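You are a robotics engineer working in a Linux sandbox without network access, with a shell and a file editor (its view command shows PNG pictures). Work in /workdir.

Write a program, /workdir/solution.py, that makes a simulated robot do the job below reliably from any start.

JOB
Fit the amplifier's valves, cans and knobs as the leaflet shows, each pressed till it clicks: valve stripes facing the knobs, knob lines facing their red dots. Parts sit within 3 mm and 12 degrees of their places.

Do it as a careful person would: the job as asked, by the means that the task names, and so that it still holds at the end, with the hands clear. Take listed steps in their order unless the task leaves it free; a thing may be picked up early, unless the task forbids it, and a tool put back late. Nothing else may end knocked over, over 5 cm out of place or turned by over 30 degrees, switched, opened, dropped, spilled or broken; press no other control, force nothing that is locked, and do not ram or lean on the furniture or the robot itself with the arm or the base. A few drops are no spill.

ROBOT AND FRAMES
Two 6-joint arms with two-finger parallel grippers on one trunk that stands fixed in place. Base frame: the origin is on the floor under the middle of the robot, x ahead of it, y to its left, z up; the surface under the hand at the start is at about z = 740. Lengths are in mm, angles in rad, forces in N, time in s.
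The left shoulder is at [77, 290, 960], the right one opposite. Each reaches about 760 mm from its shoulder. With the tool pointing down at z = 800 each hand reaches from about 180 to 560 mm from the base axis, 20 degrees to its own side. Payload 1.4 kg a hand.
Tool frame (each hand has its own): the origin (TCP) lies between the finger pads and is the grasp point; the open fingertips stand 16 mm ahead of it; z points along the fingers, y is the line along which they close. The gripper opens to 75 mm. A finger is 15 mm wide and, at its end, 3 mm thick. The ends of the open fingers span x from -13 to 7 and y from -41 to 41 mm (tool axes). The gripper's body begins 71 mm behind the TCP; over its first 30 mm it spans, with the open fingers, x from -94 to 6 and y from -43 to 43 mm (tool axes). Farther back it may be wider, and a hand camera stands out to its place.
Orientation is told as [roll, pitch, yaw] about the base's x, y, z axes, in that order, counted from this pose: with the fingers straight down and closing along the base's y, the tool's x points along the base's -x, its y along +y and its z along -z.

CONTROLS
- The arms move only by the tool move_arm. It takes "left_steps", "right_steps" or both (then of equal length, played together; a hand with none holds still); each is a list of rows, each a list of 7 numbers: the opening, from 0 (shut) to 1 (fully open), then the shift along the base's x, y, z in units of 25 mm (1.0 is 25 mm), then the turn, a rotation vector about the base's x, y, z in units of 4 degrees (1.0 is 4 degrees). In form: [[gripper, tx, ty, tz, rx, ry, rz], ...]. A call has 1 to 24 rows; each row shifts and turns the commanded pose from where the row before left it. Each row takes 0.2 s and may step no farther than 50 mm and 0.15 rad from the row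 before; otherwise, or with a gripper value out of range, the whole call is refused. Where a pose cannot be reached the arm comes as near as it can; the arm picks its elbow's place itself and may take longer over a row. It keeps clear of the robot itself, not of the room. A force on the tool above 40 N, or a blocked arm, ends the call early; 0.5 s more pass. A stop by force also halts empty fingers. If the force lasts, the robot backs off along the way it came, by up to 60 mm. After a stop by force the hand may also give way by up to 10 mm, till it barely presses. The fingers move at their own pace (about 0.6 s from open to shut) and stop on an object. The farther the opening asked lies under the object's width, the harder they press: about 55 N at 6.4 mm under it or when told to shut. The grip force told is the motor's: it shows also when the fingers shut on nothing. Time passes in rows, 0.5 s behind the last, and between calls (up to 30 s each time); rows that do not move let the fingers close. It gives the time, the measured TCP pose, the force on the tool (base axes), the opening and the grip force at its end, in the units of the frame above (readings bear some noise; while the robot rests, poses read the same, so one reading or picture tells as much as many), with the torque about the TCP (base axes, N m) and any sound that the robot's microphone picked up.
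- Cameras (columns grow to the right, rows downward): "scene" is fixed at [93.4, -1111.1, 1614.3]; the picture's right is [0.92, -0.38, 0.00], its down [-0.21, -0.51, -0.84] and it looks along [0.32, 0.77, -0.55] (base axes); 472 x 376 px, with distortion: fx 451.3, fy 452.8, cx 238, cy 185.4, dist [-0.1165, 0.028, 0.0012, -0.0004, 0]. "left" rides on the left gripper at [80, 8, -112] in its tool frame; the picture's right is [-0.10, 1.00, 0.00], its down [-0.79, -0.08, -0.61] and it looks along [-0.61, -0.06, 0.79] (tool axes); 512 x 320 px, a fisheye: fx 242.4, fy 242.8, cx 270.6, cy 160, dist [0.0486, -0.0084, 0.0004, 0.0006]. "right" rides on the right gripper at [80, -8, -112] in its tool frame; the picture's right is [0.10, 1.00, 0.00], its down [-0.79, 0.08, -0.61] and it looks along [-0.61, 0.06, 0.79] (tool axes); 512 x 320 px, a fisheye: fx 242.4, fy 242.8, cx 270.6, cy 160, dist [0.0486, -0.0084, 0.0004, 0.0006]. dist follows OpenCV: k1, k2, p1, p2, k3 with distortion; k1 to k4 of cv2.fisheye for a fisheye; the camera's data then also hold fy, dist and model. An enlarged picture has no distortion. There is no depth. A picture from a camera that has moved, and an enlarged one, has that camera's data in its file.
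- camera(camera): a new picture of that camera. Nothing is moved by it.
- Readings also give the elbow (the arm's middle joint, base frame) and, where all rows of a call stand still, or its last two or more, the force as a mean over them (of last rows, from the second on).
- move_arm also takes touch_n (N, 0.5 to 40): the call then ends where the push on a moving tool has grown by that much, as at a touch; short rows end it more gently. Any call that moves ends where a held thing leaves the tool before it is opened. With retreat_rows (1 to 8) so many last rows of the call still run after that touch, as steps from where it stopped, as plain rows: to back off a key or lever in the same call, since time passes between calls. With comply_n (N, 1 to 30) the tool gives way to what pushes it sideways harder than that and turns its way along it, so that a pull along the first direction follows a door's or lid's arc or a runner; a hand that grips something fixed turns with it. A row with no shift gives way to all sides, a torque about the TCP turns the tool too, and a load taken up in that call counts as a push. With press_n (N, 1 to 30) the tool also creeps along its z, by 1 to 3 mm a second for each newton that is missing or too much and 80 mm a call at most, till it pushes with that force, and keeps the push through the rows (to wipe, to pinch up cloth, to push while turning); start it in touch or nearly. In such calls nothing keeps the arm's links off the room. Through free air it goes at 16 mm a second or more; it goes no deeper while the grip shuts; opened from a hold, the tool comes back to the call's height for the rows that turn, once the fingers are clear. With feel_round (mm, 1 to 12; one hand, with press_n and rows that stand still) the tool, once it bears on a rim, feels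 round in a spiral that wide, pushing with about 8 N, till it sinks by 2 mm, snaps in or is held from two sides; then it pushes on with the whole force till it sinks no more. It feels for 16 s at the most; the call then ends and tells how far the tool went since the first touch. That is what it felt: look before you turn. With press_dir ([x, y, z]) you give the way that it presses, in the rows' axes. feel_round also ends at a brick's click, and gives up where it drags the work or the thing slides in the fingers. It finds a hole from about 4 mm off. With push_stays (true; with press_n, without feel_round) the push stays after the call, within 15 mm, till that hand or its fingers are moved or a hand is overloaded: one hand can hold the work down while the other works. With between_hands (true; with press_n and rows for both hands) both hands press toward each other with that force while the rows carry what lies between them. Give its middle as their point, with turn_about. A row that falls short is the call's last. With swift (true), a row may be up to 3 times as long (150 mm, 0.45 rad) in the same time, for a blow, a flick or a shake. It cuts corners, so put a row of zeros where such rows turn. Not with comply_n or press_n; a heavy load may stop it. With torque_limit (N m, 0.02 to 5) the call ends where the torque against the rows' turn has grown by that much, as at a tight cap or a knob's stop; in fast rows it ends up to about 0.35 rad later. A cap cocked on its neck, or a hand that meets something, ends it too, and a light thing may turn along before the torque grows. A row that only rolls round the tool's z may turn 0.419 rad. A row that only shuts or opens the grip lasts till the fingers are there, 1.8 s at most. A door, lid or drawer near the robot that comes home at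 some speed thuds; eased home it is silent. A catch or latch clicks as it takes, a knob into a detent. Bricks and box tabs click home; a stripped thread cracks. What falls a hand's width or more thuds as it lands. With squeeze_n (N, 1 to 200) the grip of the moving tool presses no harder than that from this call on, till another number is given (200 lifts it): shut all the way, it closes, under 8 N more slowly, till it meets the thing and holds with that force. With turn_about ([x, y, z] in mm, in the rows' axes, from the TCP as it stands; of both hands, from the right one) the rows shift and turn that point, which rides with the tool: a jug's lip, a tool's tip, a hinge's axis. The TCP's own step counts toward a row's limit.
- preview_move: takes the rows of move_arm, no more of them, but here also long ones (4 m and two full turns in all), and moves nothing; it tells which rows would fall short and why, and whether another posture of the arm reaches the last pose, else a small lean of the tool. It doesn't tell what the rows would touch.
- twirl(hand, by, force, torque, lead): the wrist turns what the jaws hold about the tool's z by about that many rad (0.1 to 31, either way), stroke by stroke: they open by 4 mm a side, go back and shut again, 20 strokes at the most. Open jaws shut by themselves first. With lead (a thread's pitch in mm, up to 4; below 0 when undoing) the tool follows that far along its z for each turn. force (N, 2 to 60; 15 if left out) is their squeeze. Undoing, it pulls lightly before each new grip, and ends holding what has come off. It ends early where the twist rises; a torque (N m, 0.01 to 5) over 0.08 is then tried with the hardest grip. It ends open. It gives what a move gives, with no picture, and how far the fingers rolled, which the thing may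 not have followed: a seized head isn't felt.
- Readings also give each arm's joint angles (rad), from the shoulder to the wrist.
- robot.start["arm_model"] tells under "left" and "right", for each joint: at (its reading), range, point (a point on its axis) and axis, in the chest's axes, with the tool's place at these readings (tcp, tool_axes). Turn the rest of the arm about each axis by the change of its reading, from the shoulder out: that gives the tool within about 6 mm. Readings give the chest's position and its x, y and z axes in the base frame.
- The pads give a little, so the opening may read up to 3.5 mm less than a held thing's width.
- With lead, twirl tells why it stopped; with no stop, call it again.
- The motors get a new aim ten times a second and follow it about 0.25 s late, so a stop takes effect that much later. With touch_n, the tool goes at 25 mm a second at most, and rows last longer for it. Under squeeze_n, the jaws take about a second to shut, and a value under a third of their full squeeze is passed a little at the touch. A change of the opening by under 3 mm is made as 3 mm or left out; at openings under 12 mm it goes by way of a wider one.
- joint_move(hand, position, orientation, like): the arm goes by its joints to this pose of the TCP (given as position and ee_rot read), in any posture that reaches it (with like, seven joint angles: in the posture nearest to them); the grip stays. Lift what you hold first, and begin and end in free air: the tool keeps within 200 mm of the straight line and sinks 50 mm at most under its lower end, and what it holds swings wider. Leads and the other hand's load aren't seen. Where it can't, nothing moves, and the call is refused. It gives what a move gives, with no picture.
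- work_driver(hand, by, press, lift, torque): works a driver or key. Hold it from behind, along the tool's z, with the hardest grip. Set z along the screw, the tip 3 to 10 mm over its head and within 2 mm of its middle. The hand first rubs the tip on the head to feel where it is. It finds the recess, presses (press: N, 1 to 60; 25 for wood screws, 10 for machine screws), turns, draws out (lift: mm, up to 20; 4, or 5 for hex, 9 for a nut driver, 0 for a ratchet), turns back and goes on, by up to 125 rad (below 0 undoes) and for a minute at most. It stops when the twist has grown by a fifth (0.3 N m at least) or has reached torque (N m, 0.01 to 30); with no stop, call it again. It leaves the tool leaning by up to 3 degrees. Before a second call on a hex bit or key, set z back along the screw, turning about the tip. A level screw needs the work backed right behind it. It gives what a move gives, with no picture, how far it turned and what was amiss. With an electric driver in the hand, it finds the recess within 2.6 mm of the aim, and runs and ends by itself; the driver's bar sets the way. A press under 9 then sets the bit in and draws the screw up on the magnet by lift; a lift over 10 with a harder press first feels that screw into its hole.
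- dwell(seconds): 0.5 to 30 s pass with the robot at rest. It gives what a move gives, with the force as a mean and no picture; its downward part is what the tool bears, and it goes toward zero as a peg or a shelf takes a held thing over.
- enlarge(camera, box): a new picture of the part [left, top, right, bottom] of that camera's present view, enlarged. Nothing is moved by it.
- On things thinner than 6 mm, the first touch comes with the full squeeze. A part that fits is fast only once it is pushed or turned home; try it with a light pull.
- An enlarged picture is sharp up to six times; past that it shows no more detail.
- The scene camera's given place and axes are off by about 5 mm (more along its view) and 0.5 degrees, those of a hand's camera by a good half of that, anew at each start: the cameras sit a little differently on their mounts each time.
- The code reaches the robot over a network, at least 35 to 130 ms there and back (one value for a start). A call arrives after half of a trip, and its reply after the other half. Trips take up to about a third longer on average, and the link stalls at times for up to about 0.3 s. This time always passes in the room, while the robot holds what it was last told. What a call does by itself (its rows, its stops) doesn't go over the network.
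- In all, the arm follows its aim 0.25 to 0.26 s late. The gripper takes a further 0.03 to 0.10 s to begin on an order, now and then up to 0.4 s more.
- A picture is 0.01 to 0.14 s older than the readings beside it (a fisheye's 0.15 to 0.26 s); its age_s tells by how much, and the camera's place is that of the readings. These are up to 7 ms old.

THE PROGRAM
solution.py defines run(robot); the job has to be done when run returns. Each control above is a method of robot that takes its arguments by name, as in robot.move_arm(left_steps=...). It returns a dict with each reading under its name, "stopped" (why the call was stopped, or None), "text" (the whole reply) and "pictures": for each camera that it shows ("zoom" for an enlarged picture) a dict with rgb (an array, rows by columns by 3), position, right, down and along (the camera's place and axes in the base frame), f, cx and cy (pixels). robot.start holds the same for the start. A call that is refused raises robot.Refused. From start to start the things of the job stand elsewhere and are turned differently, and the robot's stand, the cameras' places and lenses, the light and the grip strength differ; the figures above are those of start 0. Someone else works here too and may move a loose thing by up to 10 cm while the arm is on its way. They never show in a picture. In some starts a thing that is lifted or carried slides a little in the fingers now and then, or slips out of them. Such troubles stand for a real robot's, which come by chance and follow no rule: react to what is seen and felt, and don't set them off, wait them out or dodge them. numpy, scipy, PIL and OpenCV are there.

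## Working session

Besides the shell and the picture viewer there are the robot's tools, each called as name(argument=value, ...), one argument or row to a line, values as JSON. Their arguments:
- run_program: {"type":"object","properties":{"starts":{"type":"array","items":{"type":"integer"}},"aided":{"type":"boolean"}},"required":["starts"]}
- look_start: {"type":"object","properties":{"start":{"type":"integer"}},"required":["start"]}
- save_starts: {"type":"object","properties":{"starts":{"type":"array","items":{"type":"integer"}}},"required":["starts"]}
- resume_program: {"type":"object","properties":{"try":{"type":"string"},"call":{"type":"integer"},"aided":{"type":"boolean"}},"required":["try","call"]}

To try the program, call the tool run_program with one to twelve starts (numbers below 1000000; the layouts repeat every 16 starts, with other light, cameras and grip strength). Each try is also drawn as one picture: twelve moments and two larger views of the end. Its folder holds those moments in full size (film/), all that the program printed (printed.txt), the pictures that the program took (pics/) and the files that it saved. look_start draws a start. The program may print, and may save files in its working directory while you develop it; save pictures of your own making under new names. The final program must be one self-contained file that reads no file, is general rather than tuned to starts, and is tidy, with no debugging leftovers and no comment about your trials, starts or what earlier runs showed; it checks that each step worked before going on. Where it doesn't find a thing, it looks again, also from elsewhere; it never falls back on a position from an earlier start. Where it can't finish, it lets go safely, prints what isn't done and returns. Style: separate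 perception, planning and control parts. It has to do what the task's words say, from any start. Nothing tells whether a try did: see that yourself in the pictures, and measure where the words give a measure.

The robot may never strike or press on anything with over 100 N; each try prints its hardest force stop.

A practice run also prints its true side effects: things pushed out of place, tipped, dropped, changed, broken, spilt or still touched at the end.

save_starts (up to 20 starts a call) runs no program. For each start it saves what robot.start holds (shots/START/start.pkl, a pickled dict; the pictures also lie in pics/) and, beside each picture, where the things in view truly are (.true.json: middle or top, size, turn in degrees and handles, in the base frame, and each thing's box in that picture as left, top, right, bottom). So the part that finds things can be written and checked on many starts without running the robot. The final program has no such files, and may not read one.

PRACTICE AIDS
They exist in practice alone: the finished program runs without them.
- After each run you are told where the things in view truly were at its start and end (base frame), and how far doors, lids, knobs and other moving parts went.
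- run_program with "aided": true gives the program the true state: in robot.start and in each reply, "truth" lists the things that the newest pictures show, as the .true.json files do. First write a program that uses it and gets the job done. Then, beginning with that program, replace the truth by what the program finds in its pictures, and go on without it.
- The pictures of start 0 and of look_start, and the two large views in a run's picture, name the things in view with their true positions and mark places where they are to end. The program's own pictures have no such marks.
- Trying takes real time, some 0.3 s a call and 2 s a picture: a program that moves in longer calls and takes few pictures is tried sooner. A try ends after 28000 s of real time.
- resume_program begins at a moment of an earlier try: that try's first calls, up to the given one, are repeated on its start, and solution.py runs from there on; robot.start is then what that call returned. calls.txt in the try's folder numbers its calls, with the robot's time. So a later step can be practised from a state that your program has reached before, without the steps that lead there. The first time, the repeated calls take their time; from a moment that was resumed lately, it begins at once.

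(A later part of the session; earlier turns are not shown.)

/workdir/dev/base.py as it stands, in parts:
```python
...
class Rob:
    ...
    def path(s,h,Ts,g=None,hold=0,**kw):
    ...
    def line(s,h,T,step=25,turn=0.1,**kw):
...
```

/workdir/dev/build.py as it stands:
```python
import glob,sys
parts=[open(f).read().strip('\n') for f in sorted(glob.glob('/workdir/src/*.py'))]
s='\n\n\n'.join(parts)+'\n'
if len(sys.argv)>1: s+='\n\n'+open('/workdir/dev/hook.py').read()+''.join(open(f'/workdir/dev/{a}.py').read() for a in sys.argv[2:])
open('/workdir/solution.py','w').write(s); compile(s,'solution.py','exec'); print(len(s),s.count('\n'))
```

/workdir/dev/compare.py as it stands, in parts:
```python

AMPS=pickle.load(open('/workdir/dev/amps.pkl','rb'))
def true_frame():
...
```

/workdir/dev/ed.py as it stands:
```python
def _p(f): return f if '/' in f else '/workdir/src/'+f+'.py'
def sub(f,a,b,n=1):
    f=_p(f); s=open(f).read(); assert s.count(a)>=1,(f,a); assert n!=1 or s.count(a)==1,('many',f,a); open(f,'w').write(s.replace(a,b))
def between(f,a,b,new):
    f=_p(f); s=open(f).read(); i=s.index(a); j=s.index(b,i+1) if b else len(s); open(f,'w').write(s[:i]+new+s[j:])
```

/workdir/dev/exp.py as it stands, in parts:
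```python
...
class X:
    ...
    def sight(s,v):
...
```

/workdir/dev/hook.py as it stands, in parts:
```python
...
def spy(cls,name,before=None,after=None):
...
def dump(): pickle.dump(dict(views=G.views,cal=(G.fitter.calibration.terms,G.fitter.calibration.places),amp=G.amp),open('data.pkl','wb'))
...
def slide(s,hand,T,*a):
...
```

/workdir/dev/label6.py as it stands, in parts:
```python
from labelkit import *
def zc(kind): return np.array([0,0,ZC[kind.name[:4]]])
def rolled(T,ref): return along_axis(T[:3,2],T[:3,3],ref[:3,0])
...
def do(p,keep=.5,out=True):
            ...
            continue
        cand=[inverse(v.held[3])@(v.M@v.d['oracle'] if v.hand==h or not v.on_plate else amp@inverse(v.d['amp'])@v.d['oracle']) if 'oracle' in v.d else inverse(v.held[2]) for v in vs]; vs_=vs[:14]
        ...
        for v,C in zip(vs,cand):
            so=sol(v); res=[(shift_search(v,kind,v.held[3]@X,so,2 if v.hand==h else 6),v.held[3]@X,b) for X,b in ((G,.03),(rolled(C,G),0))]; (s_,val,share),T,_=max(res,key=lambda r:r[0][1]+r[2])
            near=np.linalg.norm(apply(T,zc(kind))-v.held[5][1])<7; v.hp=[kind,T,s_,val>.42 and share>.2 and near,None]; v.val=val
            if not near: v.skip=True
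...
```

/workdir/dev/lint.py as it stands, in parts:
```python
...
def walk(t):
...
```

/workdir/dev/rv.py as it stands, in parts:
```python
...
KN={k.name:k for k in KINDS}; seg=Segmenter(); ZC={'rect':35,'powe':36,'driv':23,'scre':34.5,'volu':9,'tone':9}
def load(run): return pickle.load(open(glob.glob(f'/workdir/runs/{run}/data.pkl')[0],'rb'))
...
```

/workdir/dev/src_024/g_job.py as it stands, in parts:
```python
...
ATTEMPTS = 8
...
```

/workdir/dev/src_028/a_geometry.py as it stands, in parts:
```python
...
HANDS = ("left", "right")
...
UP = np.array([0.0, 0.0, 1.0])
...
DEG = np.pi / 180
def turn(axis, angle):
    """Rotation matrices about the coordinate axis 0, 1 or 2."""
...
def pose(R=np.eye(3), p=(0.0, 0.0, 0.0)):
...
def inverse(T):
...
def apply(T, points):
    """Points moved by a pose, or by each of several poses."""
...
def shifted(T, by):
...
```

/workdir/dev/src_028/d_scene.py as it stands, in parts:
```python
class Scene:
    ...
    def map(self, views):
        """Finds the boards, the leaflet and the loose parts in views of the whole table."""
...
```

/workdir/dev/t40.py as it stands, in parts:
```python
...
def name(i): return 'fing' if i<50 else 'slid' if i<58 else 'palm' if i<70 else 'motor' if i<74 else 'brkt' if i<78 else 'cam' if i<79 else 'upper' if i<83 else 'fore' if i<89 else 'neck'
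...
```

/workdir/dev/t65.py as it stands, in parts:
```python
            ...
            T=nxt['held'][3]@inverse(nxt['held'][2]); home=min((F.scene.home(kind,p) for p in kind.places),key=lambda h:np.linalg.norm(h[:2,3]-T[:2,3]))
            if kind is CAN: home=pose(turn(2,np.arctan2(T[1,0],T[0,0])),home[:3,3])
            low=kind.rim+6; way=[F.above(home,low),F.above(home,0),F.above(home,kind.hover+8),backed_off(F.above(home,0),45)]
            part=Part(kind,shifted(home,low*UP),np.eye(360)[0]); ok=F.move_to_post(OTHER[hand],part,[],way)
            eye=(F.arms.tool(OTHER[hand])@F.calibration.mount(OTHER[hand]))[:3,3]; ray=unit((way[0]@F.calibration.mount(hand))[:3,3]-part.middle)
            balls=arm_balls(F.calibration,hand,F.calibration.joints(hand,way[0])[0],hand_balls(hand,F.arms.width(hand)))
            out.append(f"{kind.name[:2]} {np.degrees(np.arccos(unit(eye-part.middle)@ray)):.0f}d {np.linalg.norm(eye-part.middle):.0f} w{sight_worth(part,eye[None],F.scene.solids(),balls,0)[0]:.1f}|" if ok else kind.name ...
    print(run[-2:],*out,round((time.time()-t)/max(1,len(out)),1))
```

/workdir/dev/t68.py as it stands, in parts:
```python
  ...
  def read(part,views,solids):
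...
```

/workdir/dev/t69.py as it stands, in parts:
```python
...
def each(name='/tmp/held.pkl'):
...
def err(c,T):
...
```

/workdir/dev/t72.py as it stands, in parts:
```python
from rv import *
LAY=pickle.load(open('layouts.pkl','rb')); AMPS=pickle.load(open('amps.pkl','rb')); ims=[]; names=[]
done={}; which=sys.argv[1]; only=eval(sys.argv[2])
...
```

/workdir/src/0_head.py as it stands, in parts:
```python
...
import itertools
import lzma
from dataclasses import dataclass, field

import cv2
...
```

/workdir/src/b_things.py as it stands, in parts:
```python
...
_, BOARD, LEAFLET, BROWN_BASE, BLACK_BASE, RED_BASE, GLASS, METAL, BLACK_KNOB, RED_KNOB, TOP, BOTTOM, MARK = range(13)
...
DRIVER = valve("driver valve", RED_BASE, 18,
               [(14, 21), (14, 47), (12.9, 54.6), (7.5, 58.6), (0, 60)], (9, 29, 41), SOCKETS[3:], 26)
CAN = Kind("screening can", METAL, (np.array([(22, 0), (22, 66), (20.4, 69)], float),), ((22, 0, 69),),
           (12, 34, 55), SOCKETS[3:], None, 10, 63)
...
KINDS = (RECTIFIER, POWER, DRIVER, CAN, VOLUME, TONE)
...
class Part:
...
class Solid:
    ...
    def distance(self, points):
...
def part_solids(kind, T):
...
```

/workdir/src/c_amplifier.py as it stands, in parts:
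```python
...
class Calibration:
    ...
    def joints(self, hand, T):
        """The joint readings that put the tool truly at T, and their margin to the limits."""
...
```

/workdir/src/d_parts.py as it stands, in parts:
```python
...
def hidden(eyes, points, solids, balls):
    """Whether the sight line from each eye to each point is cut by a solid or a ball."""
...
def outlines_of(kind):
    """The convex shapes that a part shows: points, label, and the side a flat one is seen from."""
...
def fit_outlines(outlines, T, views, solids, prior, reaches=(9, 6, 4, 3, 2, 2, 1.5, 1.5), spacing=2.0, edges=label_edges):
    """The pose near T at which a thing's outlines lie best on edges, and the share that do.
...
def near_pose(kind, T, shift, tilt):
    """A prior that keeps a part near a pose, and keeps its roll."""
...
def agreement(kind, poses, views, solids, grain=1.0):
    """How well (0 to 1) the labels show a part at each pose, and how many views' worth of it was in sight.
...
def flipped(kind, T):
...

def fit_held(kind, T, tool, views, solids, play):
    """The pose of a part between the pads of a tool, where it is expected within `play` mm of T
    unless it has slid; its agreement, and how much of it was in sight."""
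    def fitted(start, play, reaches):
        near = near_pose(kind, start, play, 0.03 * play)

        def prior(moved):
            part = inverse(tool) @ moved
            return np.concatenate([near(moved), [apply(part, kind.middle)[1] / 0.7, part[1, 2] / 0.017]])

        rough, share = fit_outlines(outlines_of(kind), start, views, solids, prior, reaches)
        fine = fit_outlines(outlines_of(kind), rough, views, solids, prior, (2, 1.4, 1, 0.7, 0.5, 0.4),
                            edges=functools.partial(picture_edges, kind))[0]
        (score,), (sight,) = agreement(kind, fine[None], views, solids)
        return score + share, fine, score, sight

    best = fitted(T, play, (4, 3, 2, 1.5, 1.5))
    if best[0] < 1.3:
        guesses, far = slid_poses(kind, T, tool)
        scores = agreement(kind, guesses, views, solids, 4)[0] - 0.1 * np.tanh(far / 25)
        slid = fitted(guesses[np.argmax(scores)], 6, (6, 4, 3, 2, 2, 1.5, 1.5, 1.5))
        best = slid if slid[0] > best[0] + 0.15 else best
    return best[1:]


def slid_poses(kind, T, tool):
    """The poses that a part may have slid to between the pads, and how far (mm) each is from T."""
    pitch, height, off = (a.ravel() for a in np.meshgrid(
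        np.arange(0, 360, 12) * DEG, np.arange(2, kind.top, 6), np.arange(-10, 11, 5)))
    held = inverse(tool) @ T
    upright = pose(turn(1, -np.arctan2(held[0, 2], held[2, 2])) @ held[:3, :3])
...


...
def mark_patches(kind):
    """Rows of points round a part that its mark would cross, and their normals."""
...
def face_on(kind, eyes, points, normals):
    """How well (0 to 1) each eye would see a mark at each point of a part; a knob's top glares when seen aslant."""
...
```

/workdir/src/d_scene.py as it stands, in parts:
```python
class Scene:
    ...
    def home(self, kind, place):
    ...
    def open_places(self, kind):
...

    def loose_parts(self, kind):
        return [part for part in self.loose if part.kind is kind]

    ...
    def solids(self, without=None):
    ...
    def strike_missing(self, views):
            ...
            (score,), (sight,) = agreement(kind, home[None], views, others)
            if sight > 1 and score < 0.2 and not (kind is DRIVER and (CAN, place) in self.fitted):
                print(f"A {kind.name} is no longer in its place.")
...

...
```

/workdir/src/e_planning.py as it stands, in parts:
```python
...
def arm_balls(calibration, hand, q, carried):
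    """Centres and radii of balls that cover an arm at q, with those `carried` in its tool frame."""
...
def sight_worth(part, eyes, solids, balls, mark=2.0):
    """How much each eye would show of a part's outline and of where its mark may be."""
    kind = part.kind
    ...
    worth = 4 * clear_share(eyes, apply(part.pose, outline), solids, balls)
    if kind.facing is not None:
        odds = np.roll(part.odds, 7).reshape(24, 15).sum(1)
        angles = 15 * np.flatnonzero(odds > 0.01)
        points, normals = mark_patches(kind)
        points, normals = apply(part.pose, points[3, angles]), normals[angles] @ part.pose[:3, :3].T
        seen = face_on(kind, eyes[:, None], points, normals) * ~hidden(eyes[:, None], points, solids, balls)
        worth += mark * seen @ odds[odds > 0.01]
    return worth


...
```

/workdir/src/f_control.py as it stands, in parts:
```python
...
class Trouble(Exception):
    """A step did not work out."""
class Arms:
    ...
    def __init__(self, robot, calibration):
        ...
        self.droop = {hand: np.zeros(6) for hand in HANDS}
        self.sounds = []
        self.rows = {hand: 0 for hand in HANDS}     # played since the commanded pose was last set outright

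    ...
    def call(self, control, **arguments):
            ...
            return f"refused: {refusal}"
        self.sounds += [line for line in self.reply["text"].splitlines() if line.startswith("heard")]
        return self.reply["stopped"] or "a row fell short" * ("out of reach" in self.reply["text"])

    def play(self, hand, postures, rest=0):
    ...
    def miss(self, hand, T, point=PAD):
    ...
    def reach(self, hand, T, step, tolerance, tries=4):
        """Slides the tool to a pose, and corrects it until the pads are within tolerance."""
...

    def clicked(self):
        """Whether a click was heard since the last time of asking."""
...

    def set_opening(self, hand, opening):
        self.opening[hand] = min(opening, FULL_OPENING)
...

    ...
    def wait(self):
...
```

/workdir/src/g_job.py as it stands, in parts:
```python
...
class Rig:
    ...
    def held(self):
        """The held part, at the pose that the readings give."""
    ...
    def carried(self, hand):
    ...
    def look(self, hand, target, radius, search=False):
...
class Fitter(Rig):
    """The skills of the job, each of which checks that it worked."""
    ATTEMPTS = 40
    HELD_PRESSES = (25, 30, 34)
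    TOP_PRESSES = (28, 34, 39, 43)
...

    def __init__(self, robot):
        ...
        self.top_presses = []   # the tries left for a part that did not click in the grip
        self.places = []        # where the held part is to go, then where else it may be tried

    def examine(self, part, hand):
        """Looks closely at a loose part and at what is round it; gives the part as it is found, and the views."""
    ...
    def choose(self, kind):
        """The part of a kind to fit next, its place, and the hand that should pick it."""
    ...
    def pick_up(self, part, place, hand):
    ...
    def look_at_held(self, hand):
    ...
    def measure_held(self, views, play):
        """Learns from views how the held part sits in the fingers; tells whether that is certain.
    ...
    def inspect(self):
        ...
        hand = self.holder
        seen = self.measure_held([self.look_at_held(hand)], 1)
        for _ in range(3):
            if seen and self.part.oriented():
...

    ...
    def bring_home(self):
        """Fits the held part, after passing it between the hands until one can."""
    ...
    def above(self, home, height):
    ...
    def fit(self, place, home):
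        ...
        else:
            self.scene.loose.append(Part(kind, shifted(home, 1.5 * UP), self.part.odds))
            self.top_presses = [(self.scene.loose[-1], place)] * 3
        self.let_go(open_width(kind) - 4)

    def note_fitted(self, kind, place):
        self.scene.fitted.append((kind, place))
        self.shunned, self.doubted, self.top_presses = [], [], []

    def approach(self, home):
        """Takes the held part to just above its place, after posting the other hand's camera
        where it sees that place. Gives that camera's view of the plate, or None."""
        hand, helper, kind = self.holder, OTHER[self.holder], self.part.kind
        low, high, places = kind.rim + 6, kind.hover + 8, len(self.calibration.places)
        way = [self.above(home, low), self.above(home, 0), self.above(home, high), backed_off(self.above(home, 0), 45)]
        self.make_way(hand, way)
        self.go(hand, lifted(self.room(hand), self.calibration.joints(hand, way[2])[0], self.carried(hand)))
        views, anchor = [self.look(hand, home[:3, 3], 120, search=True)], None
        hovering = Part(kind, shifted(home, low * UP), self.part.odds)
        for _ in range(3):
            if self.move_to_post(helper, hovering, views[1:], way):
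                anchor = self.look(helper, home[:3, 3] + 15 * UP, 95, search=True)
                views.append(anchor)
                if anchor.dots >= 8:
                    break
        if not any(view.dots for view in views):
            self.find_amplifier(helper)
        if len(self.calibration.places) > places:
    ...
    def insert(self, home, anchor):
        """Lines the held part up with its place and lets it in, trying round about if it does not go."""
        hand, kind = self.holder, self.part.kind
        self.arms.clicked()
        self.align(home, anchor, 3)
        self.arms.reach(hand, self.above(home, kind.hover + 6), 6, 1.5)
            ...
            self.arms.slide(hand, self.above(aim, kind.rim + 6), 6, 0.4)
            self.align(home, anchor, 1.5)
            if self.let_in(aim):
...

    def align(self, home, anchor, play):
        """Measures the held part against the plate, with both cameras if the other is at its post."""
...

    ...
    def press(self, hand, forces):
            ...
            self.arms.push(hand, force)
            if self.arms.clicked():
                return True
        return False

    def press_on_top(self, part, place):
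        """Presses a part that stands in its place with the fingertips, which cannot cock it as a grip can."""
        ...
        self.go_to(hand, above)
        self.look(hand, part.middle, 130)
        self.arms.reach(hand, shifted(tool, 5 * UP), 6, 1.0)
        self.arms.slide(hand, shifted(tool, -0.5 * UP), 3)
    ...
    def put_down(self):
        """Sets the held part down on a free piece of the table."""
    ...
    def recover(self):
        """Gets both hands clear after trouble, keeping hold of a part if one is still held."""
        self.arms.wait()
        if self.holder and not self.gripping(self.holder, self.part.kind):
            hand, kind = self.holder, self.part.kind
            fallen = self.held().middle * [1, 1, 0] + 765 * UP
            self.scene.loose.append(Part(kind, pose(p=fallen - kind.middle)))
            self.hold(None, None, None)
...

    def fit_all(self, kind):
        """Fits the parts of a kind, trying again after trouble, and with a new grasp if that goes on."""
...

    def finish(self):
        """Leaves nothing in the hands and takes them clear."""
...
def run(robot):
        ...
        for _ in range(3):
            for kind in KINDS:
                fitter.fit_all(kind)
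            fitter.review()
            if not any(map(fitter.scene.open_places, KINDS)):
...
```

View /workdir/view/b.png

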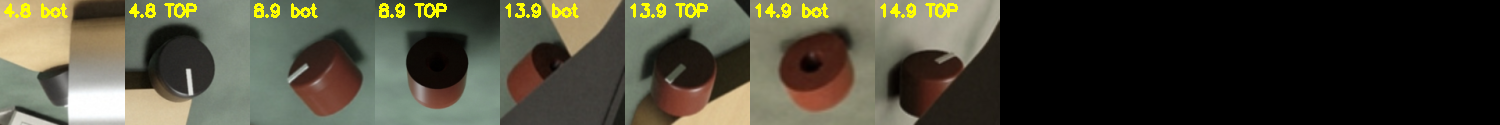

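View /workdir/view/a.png

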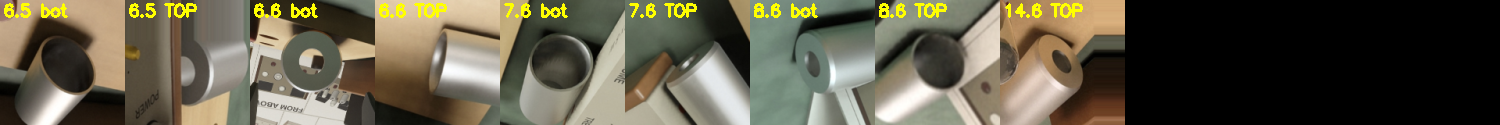

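```bash
cd /workdir/dev; grep -n "&8\|& 8\|>>3" net.py | cut -c1-260; cat > /tmp/t.py <<'EOF'
import sys; sys.path.insert(0,'/workdir/dev')
from rv import *
from ed import sub
LAY=pickle.load(open('layouts.pkl','rb'))
for n,j in ((6,6),(8,6),(8,9)):
    e=list(LAY[n]['parts'][j]); e[1]=flipped(KN[e[0]],e[1]); LAY[n]['parts'][j]=type(LAY[n]['parts'][j])(e)
pickle.dump(LAY,open('layouts.pkl','wb'))
for f,cl in (('016_start38',(METAL,)),('017_start40',(METAL,RED_KNOB))):
    D=pickle.load(open(f'../train/{f}.pkl','rb'))
    for d in D:
        L=cv2.imdecode(d['lab'],1); m=cv2.dilate(np.isin(L[...,0],cl).astype(np.uint8),np.ones((5,5)))>0; L[m,1]=8; d['lab']=cv2.imencode('.png',L)[1]
    pickle.dump(D,open(f'../train/{f}.pkl','wb'))
sub('/workdir/dev/label6.py',"-v.held[5][1])<7;","-v.held[5][1])<7 and abs(np.arccos(np.clip(T[2,2],-1,1))/DEG-v.held[5][2])<7 and (p.split('/')[-2],v.i) not in BAD;")
sub('/workdir/dev/label6.py',"def zc(kind)","BAD={('031_start86',i) for i in range(99,114)}|{('031_start78',i) for i in range(141,204)}\ndef zc(kind)")
EOF
python /tmp/t.py; time python label6.py "/workdir/runs/03[01]_start[78][026]/data.pkl"; python label6.py "/workdir/runs/031_start7[89]/data.pkl"
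```

```text
84:    ta=half(np.stack([A&1,A>>1&1,A>>2&1],-1).astype(F)); wa=np.stack([w,w,w*(half((A>>3&1).astype(F))==0)*F(3)],-1); p=probs(y)
/workdir/runs/030_start70/data.pkl 187 inst 18 blank 0 
/workdir/runs/030_start72/data.pkl 200 inst 20 blank 0 
/workdir/runs/031_start76/data.pkl 180 inst 22 blank 0 
/workdir/runs/031_start80/data.pkl 191 inst 25 blank 0 
/workdir/runs/031_start82/data.pkl 186 inst 21 blank 0 
/workdir/runs/031_start86/data.pkl 164 inst 23 blank 1 
/workdir/runs/031_start78/data.pkl 187 inst 28 blank 2 
/workdir/runs/031_start79/data.pkl 212 inst 22 blank 0 
real	2m13.413s
user	4m6.473s
sys	0m6.218s
```

```bash
cd /workdir/dev; sed -n 80,83p net.py | cut -c1-260; cat > /tmp/t.py <<'EOF'
import sys; sys.path.insert(0,'/workdir/dev')
from rv import *
for f,cl in (('016_start38',(METAL,)),('017_start40',(METAL,RED_KNOB))):
    D=pickle.load(open(f'../train/{f}.pkl','rb'))
    for d in D:
        L=cv2.imdecode(d['lab'],1); m=cv2.dilate(np.isin(L[...,0],cl).astype(np.uint8),np.ones((5,5)))>0; L[m,0]=255; d['lab']=cv2.imencode('.png',L)[1]
    pickle.dump(D,open(f'../train/{f}.pkl','wb'))
EOF
python /tmp/t.py; (nohup nice -n 15 python net.py net7.pkl 14000 0.008 net6.pkl > net7.log 2>&1 &)
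```

```text
def loss(y,l):
    L,A=l[...,0],l[...,1]; half=lambda m:cv2.resize(m,(N//2,N//2),interpolation=cv2.INTER_AREA)
    f=fold(L[...,None]); t=(EYE[f[...,0]]+EYE[f[...,1]]+EYE[f[...,2]]+EYE[f[...,3]])*F(.25); ok=half((L!=255).astype(F))>.99
    part=t[...,3:].sum(-1); w=ok*(F(.8)+F(1.2)*(cv2.dilate(part,np.ones((7,7),np.uint8))>0)+F(2)*(cv2.dilate(t[...,8:].sum(-1),np.ones((5,5),np.uint8))>0)).astype(F)
```

```bash
cd /workdir/dev; cat > /tmp/e.py <<'EOF'
import sys; sys.path.insert(0,'/workdir/dev')
from ed import *
between('d_parts','def fit_held','def slid_poses','''def fit_held(kind, T, tool, views, solids, play):
    """The pose of a part between the pads of a tool, its agreement, and how much of it was in sight.
    It is expected square to the pads and within `play` mm of T, but may be askew, slid or the other way up."""
    def fitted(start, play, skew, reaches=(9, 6, 4, 3, 2, 2, 1.5, 1.5)):
        near = near_pose(kind, start, play, 0.03 * play)

        def prior(moved):
            part = inverse(tool) @ moved
            return np.concatenate([near(moved), np.array([apply(part, kind.middle)[1] / 0.7, part[1, 2] / DEG]) / skew])

        rough, share = fit_outlines(outlines_of(kind), start, views, solids, prior, reaches)
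        fine = fit_outlines(outlines_of(kind), rough, views, solids, prior, (2, 1.4, 1, 0.7, 0.5, 0.4),
                            edges=functools.partial(picture_edges, kind))[0]
        (score,), (sight,) = agreement(kind, fine[None], views, solids)
        return score + share, fine, score, sight

    def better(best, other, margin):
        return other if other[0] > best[0] + margin else best

    best = better(fitted(T, play, 1, (4, 3, 2, 1.5, 1.5)), fitted(T, 6, 15), 0.09)
    if best[0] < 1.3:
        guesses, far = slid_poses(kind, T, tool)
        scores = agreement(kind, guesses, views, solids, 4)[0] - 0.1 * np.tanh(far / 25)
        best = better(best, fitted(guesses[np.argmax(scores)], 6, 3), 0.15)
    if not kind.is_valve and agreement(kind, flipped(kind, best[1])[None], views, solids)[0] > best[2] + 0.02:
        best = better(best, fitted(flipped(kind, best[1]), 3, 3), 0.05)
    return best[1:]


''')
sub('0_head','import lzma\n','import lzma\nimport re\n')
sub('f_control','''        self.sounds = []
''','''        self.clicked = False    # whether a part has clicked home, and stayed so, since this was last cleared
        self.pops = []          # both arms' postures each time that some other part was heard to come loose
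''')
sub('f_control','''        self.sounds += [line for line in self.reply["text"].splitlines() if line.startswith("heard")]
        return self.reply["stopped"] or "a row fell short" * ("out of reach" in self.reply["text"])
''','''        text = self.reply["text"]
        sounds = re.findall("snap|click|pop", " ".join(re.findall("^heard.*", text, re.MULTILINE)))
        for sound in sounds:
            if sound == "pop" and not self.clicked:
                self.pops.append({hand: self.joints(hand) for hand in HANDS})
            self.clicked = sound != "pop"
        return self.reply["stopped"] or "a part came loose" * ("pop" in sounds) or "a row fell short" * ("out of reach" in text)
''')
between('f_control','    def clicked(self)','    def set_opening','')
sub('e_planning','''    """How much each eye would show of a part's outline and of where its mark may be."""''','''    """How much each eye would show of a part's outline and of where its mark may be, or of a can's ends."""''')
sub('e_planning','''    if kind.facing is not None:
        odds = np.roll(part.odds, 7).reshape(24, 15).sum(1)
        angles = 15 * np.flatnonzero(odds > 0.01)
        points, normals = mark_patches(kind)
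        points, normals = apply(part.pose, points[3, angles]), normals[angles] @ part.pose[:3, :3].T
        seen = face_on(kind, eyes[:, None], points, normals) * ~hidden(eyes[:, None], points, solids, balls)
        worth += mark * seen @ odds[odds > 0.01]
    return worth
''','''    if kind is CAN:
        points, normals, odds = np.array([0 * UP, kind.top * UP]), np.array([-UP, UP]), np.full(2, 0.4)
    else:
        odds = np.roll(part.odds, 7).reshape(24, 15).sum(1)
        angles = 15 * np.flatnonzero(odds > 0.01)
        points, normals = mark_patches(kind)
        points, normals, odds = points[3, angles], normals[angles], odds[odds > 0.01]
    points, normals = apply(part.pose, points), normals @ part.pose[:3, :3].T
    seen = face_on(kind, eyes[:, None], points, normals) * ~hidden(eyes[:, None], points, solids, balls)
    return worth + mark * seen @ odds
''')
sub('g_job','''        self.places = []        # where the held part is to go, then where else it may be tried
''','''        self.places = []        # where the held part is to go, then where else it may be tried
        self.shaken = False     # whether there has been trouble since the held part was last inspected
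''')
sub('g_job','''        seen = self.measure_held([self.look_at_held(hand)], 1)
''','''        seen = self.measure_held([self.look_at_held(hand)], 1) and not self.shaken
        self.shaken = False
''')
sub('g_job','''            self.scene.loose.append(Part(kind, shifted(home, 1.5 * UP), self.part.odds))
            self.top_presses = [(self.scene.loose[-1], place)] * 3
''','''            self.note_standing(kind, place)
''')
sub('g_job','''        self.shunned, self.doubted, self.top_presses = [], [], []
''','''        self.shunned, self.doubted, self.top_presses = [], [], []
        self.arms.clicked = False

    def note_standing(self, kind, place):
        """Notes a part that is in its place but not clicked home."""
        self.scene.loose.append(Part(kind, shifted(self.scene.home(kind, place), 1.5 * UP)))
        self.top_presses += [(self.scene.loose[-1], place)] * 3

    def note_pop(self, postures):
        """Takes the fitted part that was nearest to the hands to be the one that was heard to come loose."""
        centres, radii = map(np.concatenate, zip(*(arm_balls(self.calibration, hand, q, self.carried(hand))
                                                   for hand, q in postures.items())))
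        gaps = {(kind, place): min((solid.distance(centres) - radii).min() for solid in part_solids(kind, self.scene.home(kind, place)))
                for kind, place in self.scene.fitted if not self.scene.covered(kind, place)}
        if gaps and min(gaps.values()) < 25:
            kind, place = min(gaps, key=gaps.get)
            print(f"A {kind.name} has come loose.")
            self.scene.fitted.remove((kind, place))
            self.note_standing(kind, place)
''')
sub('d_scene','''    def loose_parts(self, kind):''','''    def covered(self, kind, place):
        return kind is DRIVER and (CAN, place) in self.fitted

    def loose_parts(self, kind):''')
sub('d_scene','not (kind is DRIVER and (CAN, place) in self.fitted)','not self.covered(kind, place)')
between('g_job','        self.arms.clicked()\n','            self.align(home, anchor, 1.5)','''        self.arms.clicked = False
        self.align(home, anchor, 3)
        self.arms.reach(hand, self.above(home, kind.hover + 6), 6, 1.5)
        for height in np.arange(kind.hover - 13, kind.rim + 10, -15):
            self.lower(home, height)
        for x, y, roll in self.SEARCH:
            aim = home @ pose(turn(2, roll * DEG), (x, y, 0))
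            self.lower(aim, kind.rim + 6, 0.4)
''')
sub('g_job','''    def align(self, home, anchor, play):''','''    def lower(self, home, height, learn=0.0):
        """Moves the held part to a height above its place at which nothing should be in its way."""
        self.arms.slide(self.holder, self.above(home, height), 6, learn)
        if np.linalg.norm(self.arms.miss(self.holder, self.above(home, height))) > 6.5:
            raise Trouble(f"the {self.part.kind.name} is held up above its place")

    def align(self, home, anchor, play):''')
sub('g_job','''            if self.arms.clicked():
                return True
        return False
''','''            if self.arms.clicked:
                return True
            if self.arms.pops:
                raise Trouble("a part came loose")
        return False
''')
sub('g_job','''        self.look(hand, part.middle, 130)
''','''        (score,), (sight,) = agreement(part.kind, part.pose[None], [self.look(hand, part.middle, 130)], self.scene.solids(part))
        if sight > 0.3 and score < 0.3:
            self.top_presses = []
            raise Trouble(f"the {part.kind.name} no longer stands in its place")
''')
sub('g_job','''        self.arms.wait()
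        if self.holder and''','''        self.arms.wait()
        self.shaken = self.holder is not None
        while self.arms.pops:
            self.note_pop(self.arms.pops.pop())
        if self.holder and''')
between('g_job','    def fit_all','    def finish','''    def fit_all(self):
        """Fits the parts in the leaflet's order, trying again after trouble, and with a new grasp if that goes on."""
        troubled, setbacks, steps, most = False, 0, 0, len(self.scene.fitted)
        while steps < self.PATIENCE:
            steps = 0 if len(self.scene.fitted) > most else steps + 1
            most = max(most, len(self.scene.fitted))
            try:
                if troubled or self.arms.pops:
                    self.recover()
                    troubled = False
                kind = next(filter(self.scene.open_places, KINDS), None)
                if kind is None:
                    return
                if self.holder and (setbacks >= 4 or self.top_presses or self.part.kind is not kind):
                    setbacks = 0
                    self.put_down()
                if self.top_presses:
                    self.press_on_top(*self.top_presses.pop())
                elif self.holder:
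                    self.bring_home()
                else:
                    part, place, hand = self.choose(kind)
                    self.places = [place] + [other for other in self.scene.open_places(kind) if other != place and kind is CAN]
                    setbacks = 0
                    self.pick_up(part, place, hand)
            except Trouble as trouble:
                troubled, setbacks = True, setbacks + 1
                print(f"Trying again: {trouble}.")
        raise Trouble("too many tries have come to nothing")

''')
sub('g_job','    ATTEMPTS = 40\n','    PATIENCE = 30   # steps in a row that fit no further part\n')
sub('g_job','''            for kind in KINDS:
                fitter.fit_all(kind)
''','''            fitter.fit_all()
''')
EOF
python /tmp/e.py; cd ..; python dev/lint.py | grep -v "unused local"; cd dev; cat > t70.py <<'EOF'
from t69 import *
R=[]
for c in each():
    kind=KN[c['kind']]; T,score,sight=fit_held(kind,c['T'],c['tool'],c['views'],c['sol'],c['play']); e=err(c,T); R.append((*e,len(c['views']),c['tag']=='align'))
    if e[0]>7 or e[1]>6 or distance(T,c['T'])[1]>1 or score<.45: print(c['src'],c['kind'][:4],c['tag'],len(c['views']),np.round(e),round(score,2),round(distance(T,c['T'])[1]/DEG))
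R=np.array(R)
for m in (R[:,2]==1,R[:,3]==1): print(np.nanpercentile(R[m,:2],[50,90,97],0).round(1).T)
EOF
time python t70.py
```

```text
undefined top self
used once: ['__call__', 'run', 'WEIGHTS']
long lines 8
('66', 71) powe inspect 1 [8. 1.] 0.82 1
('67', 56) rect inspect 1 [23. 45.] 0.84 62
('70', 74) powe inspect 1 [6. 7.] 0.91 0
('71', 46) rect inspect 1 [11. 45.] 0.57 17
('71', 47) rect inspect 1 [22.  1.] 0.83 71
('73', 68) powe inspect 1 [ 5. 10.] 0.9 11
('73', 69) powe inspect 1 [ 5. 10.] 0.91 11
('76', 189) tone align 2 [1. 6.] 0.82 5
('78', 206) scre inspect 1 [2. 0.] 0.22 0
('79', 42) rect inspect 1 [2. 8.] 0.9 5
('79', 205) tone inspect 1 [3. 6.] 0.92 23
('86', 102) scre align 2 [  1. 164.] 0.94 8
('86', 104) scre align 2 [  1. 164.] 0.91 1
('86', 110) scre inspect 1 [  3. 171.] 0.78 0
('86', 114) scre inspect 1 [4. 6.] 0.87 172
('86', 118) scre inspect 1 [ 6. 39.] 0.82 177
('87', 130) scre inspect 1 [9. 2.] 0.9 9
[[1.8 3.5 5.5]
 [0.5 1.8 5.6]]
[[0.8 1.3 1.7]
 [0.4 1.1 1.8]]
real	1m56.279s
user	1m54.125s
sys	0m1.425s
```

```bash
cd /workdir; cat dev/lint.py | head -30; grep -n "self" src/*.py | grep -v "^src/[a-z_]*.py:[0-9]*:    " | head; awk 'length>130{print FILENAME": "FNR": "length}' src/[0a-g]*.py; python -c "
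import sys; sys.path.insert(0,'dev')
from lib import *
print('ok')"; sed -n '/def set_opening/,+3p;/def push/,/def set_opening/p' src/f_control.py | tail -12
```

```text
import ast,glob,builtins,re,symtable,collections
s='\n'.join(open(f).read() for f in sorted(glob.glob('/workdir/src/*.py'))); T=ast.parse(s); st=symtable.symtable(s,'x','exec'); top={x.get_name() for x in st.get_symbols() if x.is_assigned() or x.is_imported()}
def walk(t):
    for x in t.get_symbols():
        if x.is_global() and x.is_referenced() and x.get_name() not in top and not hasattr(builtins,x.get_name()): print('undefined',t.get_name(),x.get_name())
        if t.get_type()=='function' and x.is_local() and not x.is_referenced() and x.get_name() not in('_','self','.0') and not any(x.get_name() in [y.get_name() for y in c.get_symbols()] for c in t.get_children()): print('unused local',t.get_name(),x.get_name())
    for c in t.get_children(): walk(c)
walk(st); code=s[:s.index('WEIGHTS = """')]; n=collections.Counter(re.findall(r'\w+',code))
defs={x.name for x in ast.walk(T) if isinstance(x,ast.FunctionDef)}|{x.attr for x in ast.walk(T) if isinstance(x,ast.Attribute) and isinstance(x.ctx,ast.Store)}|{y.id for c in ast.walk(T) if isinstance(c,ast.ClassDef) for x in c.body if isinstance(x,(ast.Assign,ast.AnnAssign)) for y in ast.walk(x) if isinstance(y,ast.Name) and isinstance(y.ctx,ast.Store)}
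for x in ast.walk(T):
    if isinstance(x,ast.Attribute) and ast.unparse(x.value) in('self','self.scene','self.arms','self.calibration','fitter','fitter.scene','kind','part','view','room') and x.attr not in defs: print('no attr',ast.unparse(x))
print('used once:',[k for k in top|defs if n[k]==1]); print('long lines',sum(len(l)>130 for l in code.split('\n')))
src/d_parts.py: 96: 138
src/d_scene.py: 55: 132
src/d_scene.py: 138: 132
src/e_planning.py: 555: 131
src/g_job.py: 88: 137
src/g_job.py: 137: 140
src/g_job.py: 192: 131
src/g_job.py: 435: 136
ok
        count = int(np.clip(np.ceil(40 * max(far.max() / 44, angle.max() / 0.13)), 4, 10))
        ramp = path[np.rint(np.linspace(0, 40, count + 1)).astype(int)]
        try:
            self.play(hand, np.vstack([ramp[1:], ramp[-1], ramp[::-1], ramp[0]]))
        except Trouble:
            pass    # a stop on force has ended the stroke, which is all it could do anyway

    def set_opening(self, hand, opening):
    def set_opening(self, hand, opening):
        self.opening[hand] = min(opening, FULL_OPENING)
        self.play(hand, [], 2)
```

```bash
cd /workdir; grep -n -B3 -A8 "def rays" src/c_amplifier.py; python - <<'EOF'
import ast,glob
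for f in sorted(glob.glob('src/[0a-g]*.py')):
    T=ast.parse(open(f).read())
    for c in T.body:
        for x in ([c] if not isinstance(c,ast.ClassDef) else [b for b in c.body if not isinstance(b,ast.FunctionDef)]):
            if any(isinstance(y,ast.Name) and y.id=='self' for y in ast.walk(x)): print(f,x.lineno)
EOF
sed -n 425,445p src/g_job.py
```

```text
38-    def inside(self, pixels, border=1):
39-        return np.all((pixels >= border) & (pixels <= self.size - 1 - border), -1)
40-
41:    def rays(self, pixels):
42-        v = (np.asarray(pixels, float) - self.centre) / self.f
43-        return unit(np.concatenate([v, np.ones_like(v[..., :1])], -1) @ self.camera[:3, :3].T)
44-
45-
46-def sample(image, pixels, mode=cv2.INTER_LINEAR):
47-    """The image's values at an array of pixel positions."""
48-    flat = np.clip(pixels, -1e4, 1e4).reshape(-1, 2).astype(np.float32)
49-    spare = 256 - len(flat) % 256

    def note_standing(self, kind, place):
        """Notes a part that is in its place but not clicked home."""
        self.scene.loose.append(Part(kind, shifted(self.scene.home(kind, place), 1.5 * UP)))
        self.top_presses += [(self.scene.loose[-1], place)] * 3

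    def note_pop(self, postures):
        """Takes the fitted part that was nearest to the hands to be the one that was heard to come loose."""
        centres, radii = map(np.concatenate, zip(*(arm_balls(self.calibration, hand, q, self.carried(hand))
                                                   for hand, q in postures.items())))
        gaps = {(kind, place): min((solid.distance(centres) - radii).min() for solid in part_solids(kind, self.scene.home(kind, place)))
                for kind, place in self.scene.fitted if not self.scene.covered(kind, place)}
        if gaps and min(gaps.values()) < 25:
            kind, place = min(gaps, key=gaps.get)
            print(f"A {kind.name} has come loose.")
            self.scene.fitted.remove((kind, place))
            self.note_standing(kind, place)

    def approach(self, home):
        """Takes the held part to just above its place, after posting the other hand's camera
        where it sees that place. Gives that camera's view of the plate, or None."""
```

```bash
cd /workdir; cat >> dev/hook.py <<'EOF'
spy(Fitter,'note_pop',lambda s,p:'',lambda s,r,p:f"{[(k.name[:4],pl) for k,pl in s.scene.fitted]}")
spy(Fitter,'lower',None,lambda s,r,home,h,*a:(lambda m:f"h {h} miss {m}" if np.linalg.norm(m)>3.5 else None)(s.arms.miss(s.holder,s.above(home,h))))
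EOF
python dev/build.py log edges compare && python -c "import ast;ast.parse(open('solution.py').read())"; cat dev/lg.sh
```

```text
306992 4150
#!/bin/bash
cut -c1-${W:-170} /workdir/runs/$1/out.txt | grep -v "^ *File\|^  *\^\|^    [a-z]" | grep -v ">> [a-z_]* stops so far: [0-9]*$" | grep -v "pick_up $\|recover $" | sed 's/  */ /g'
```

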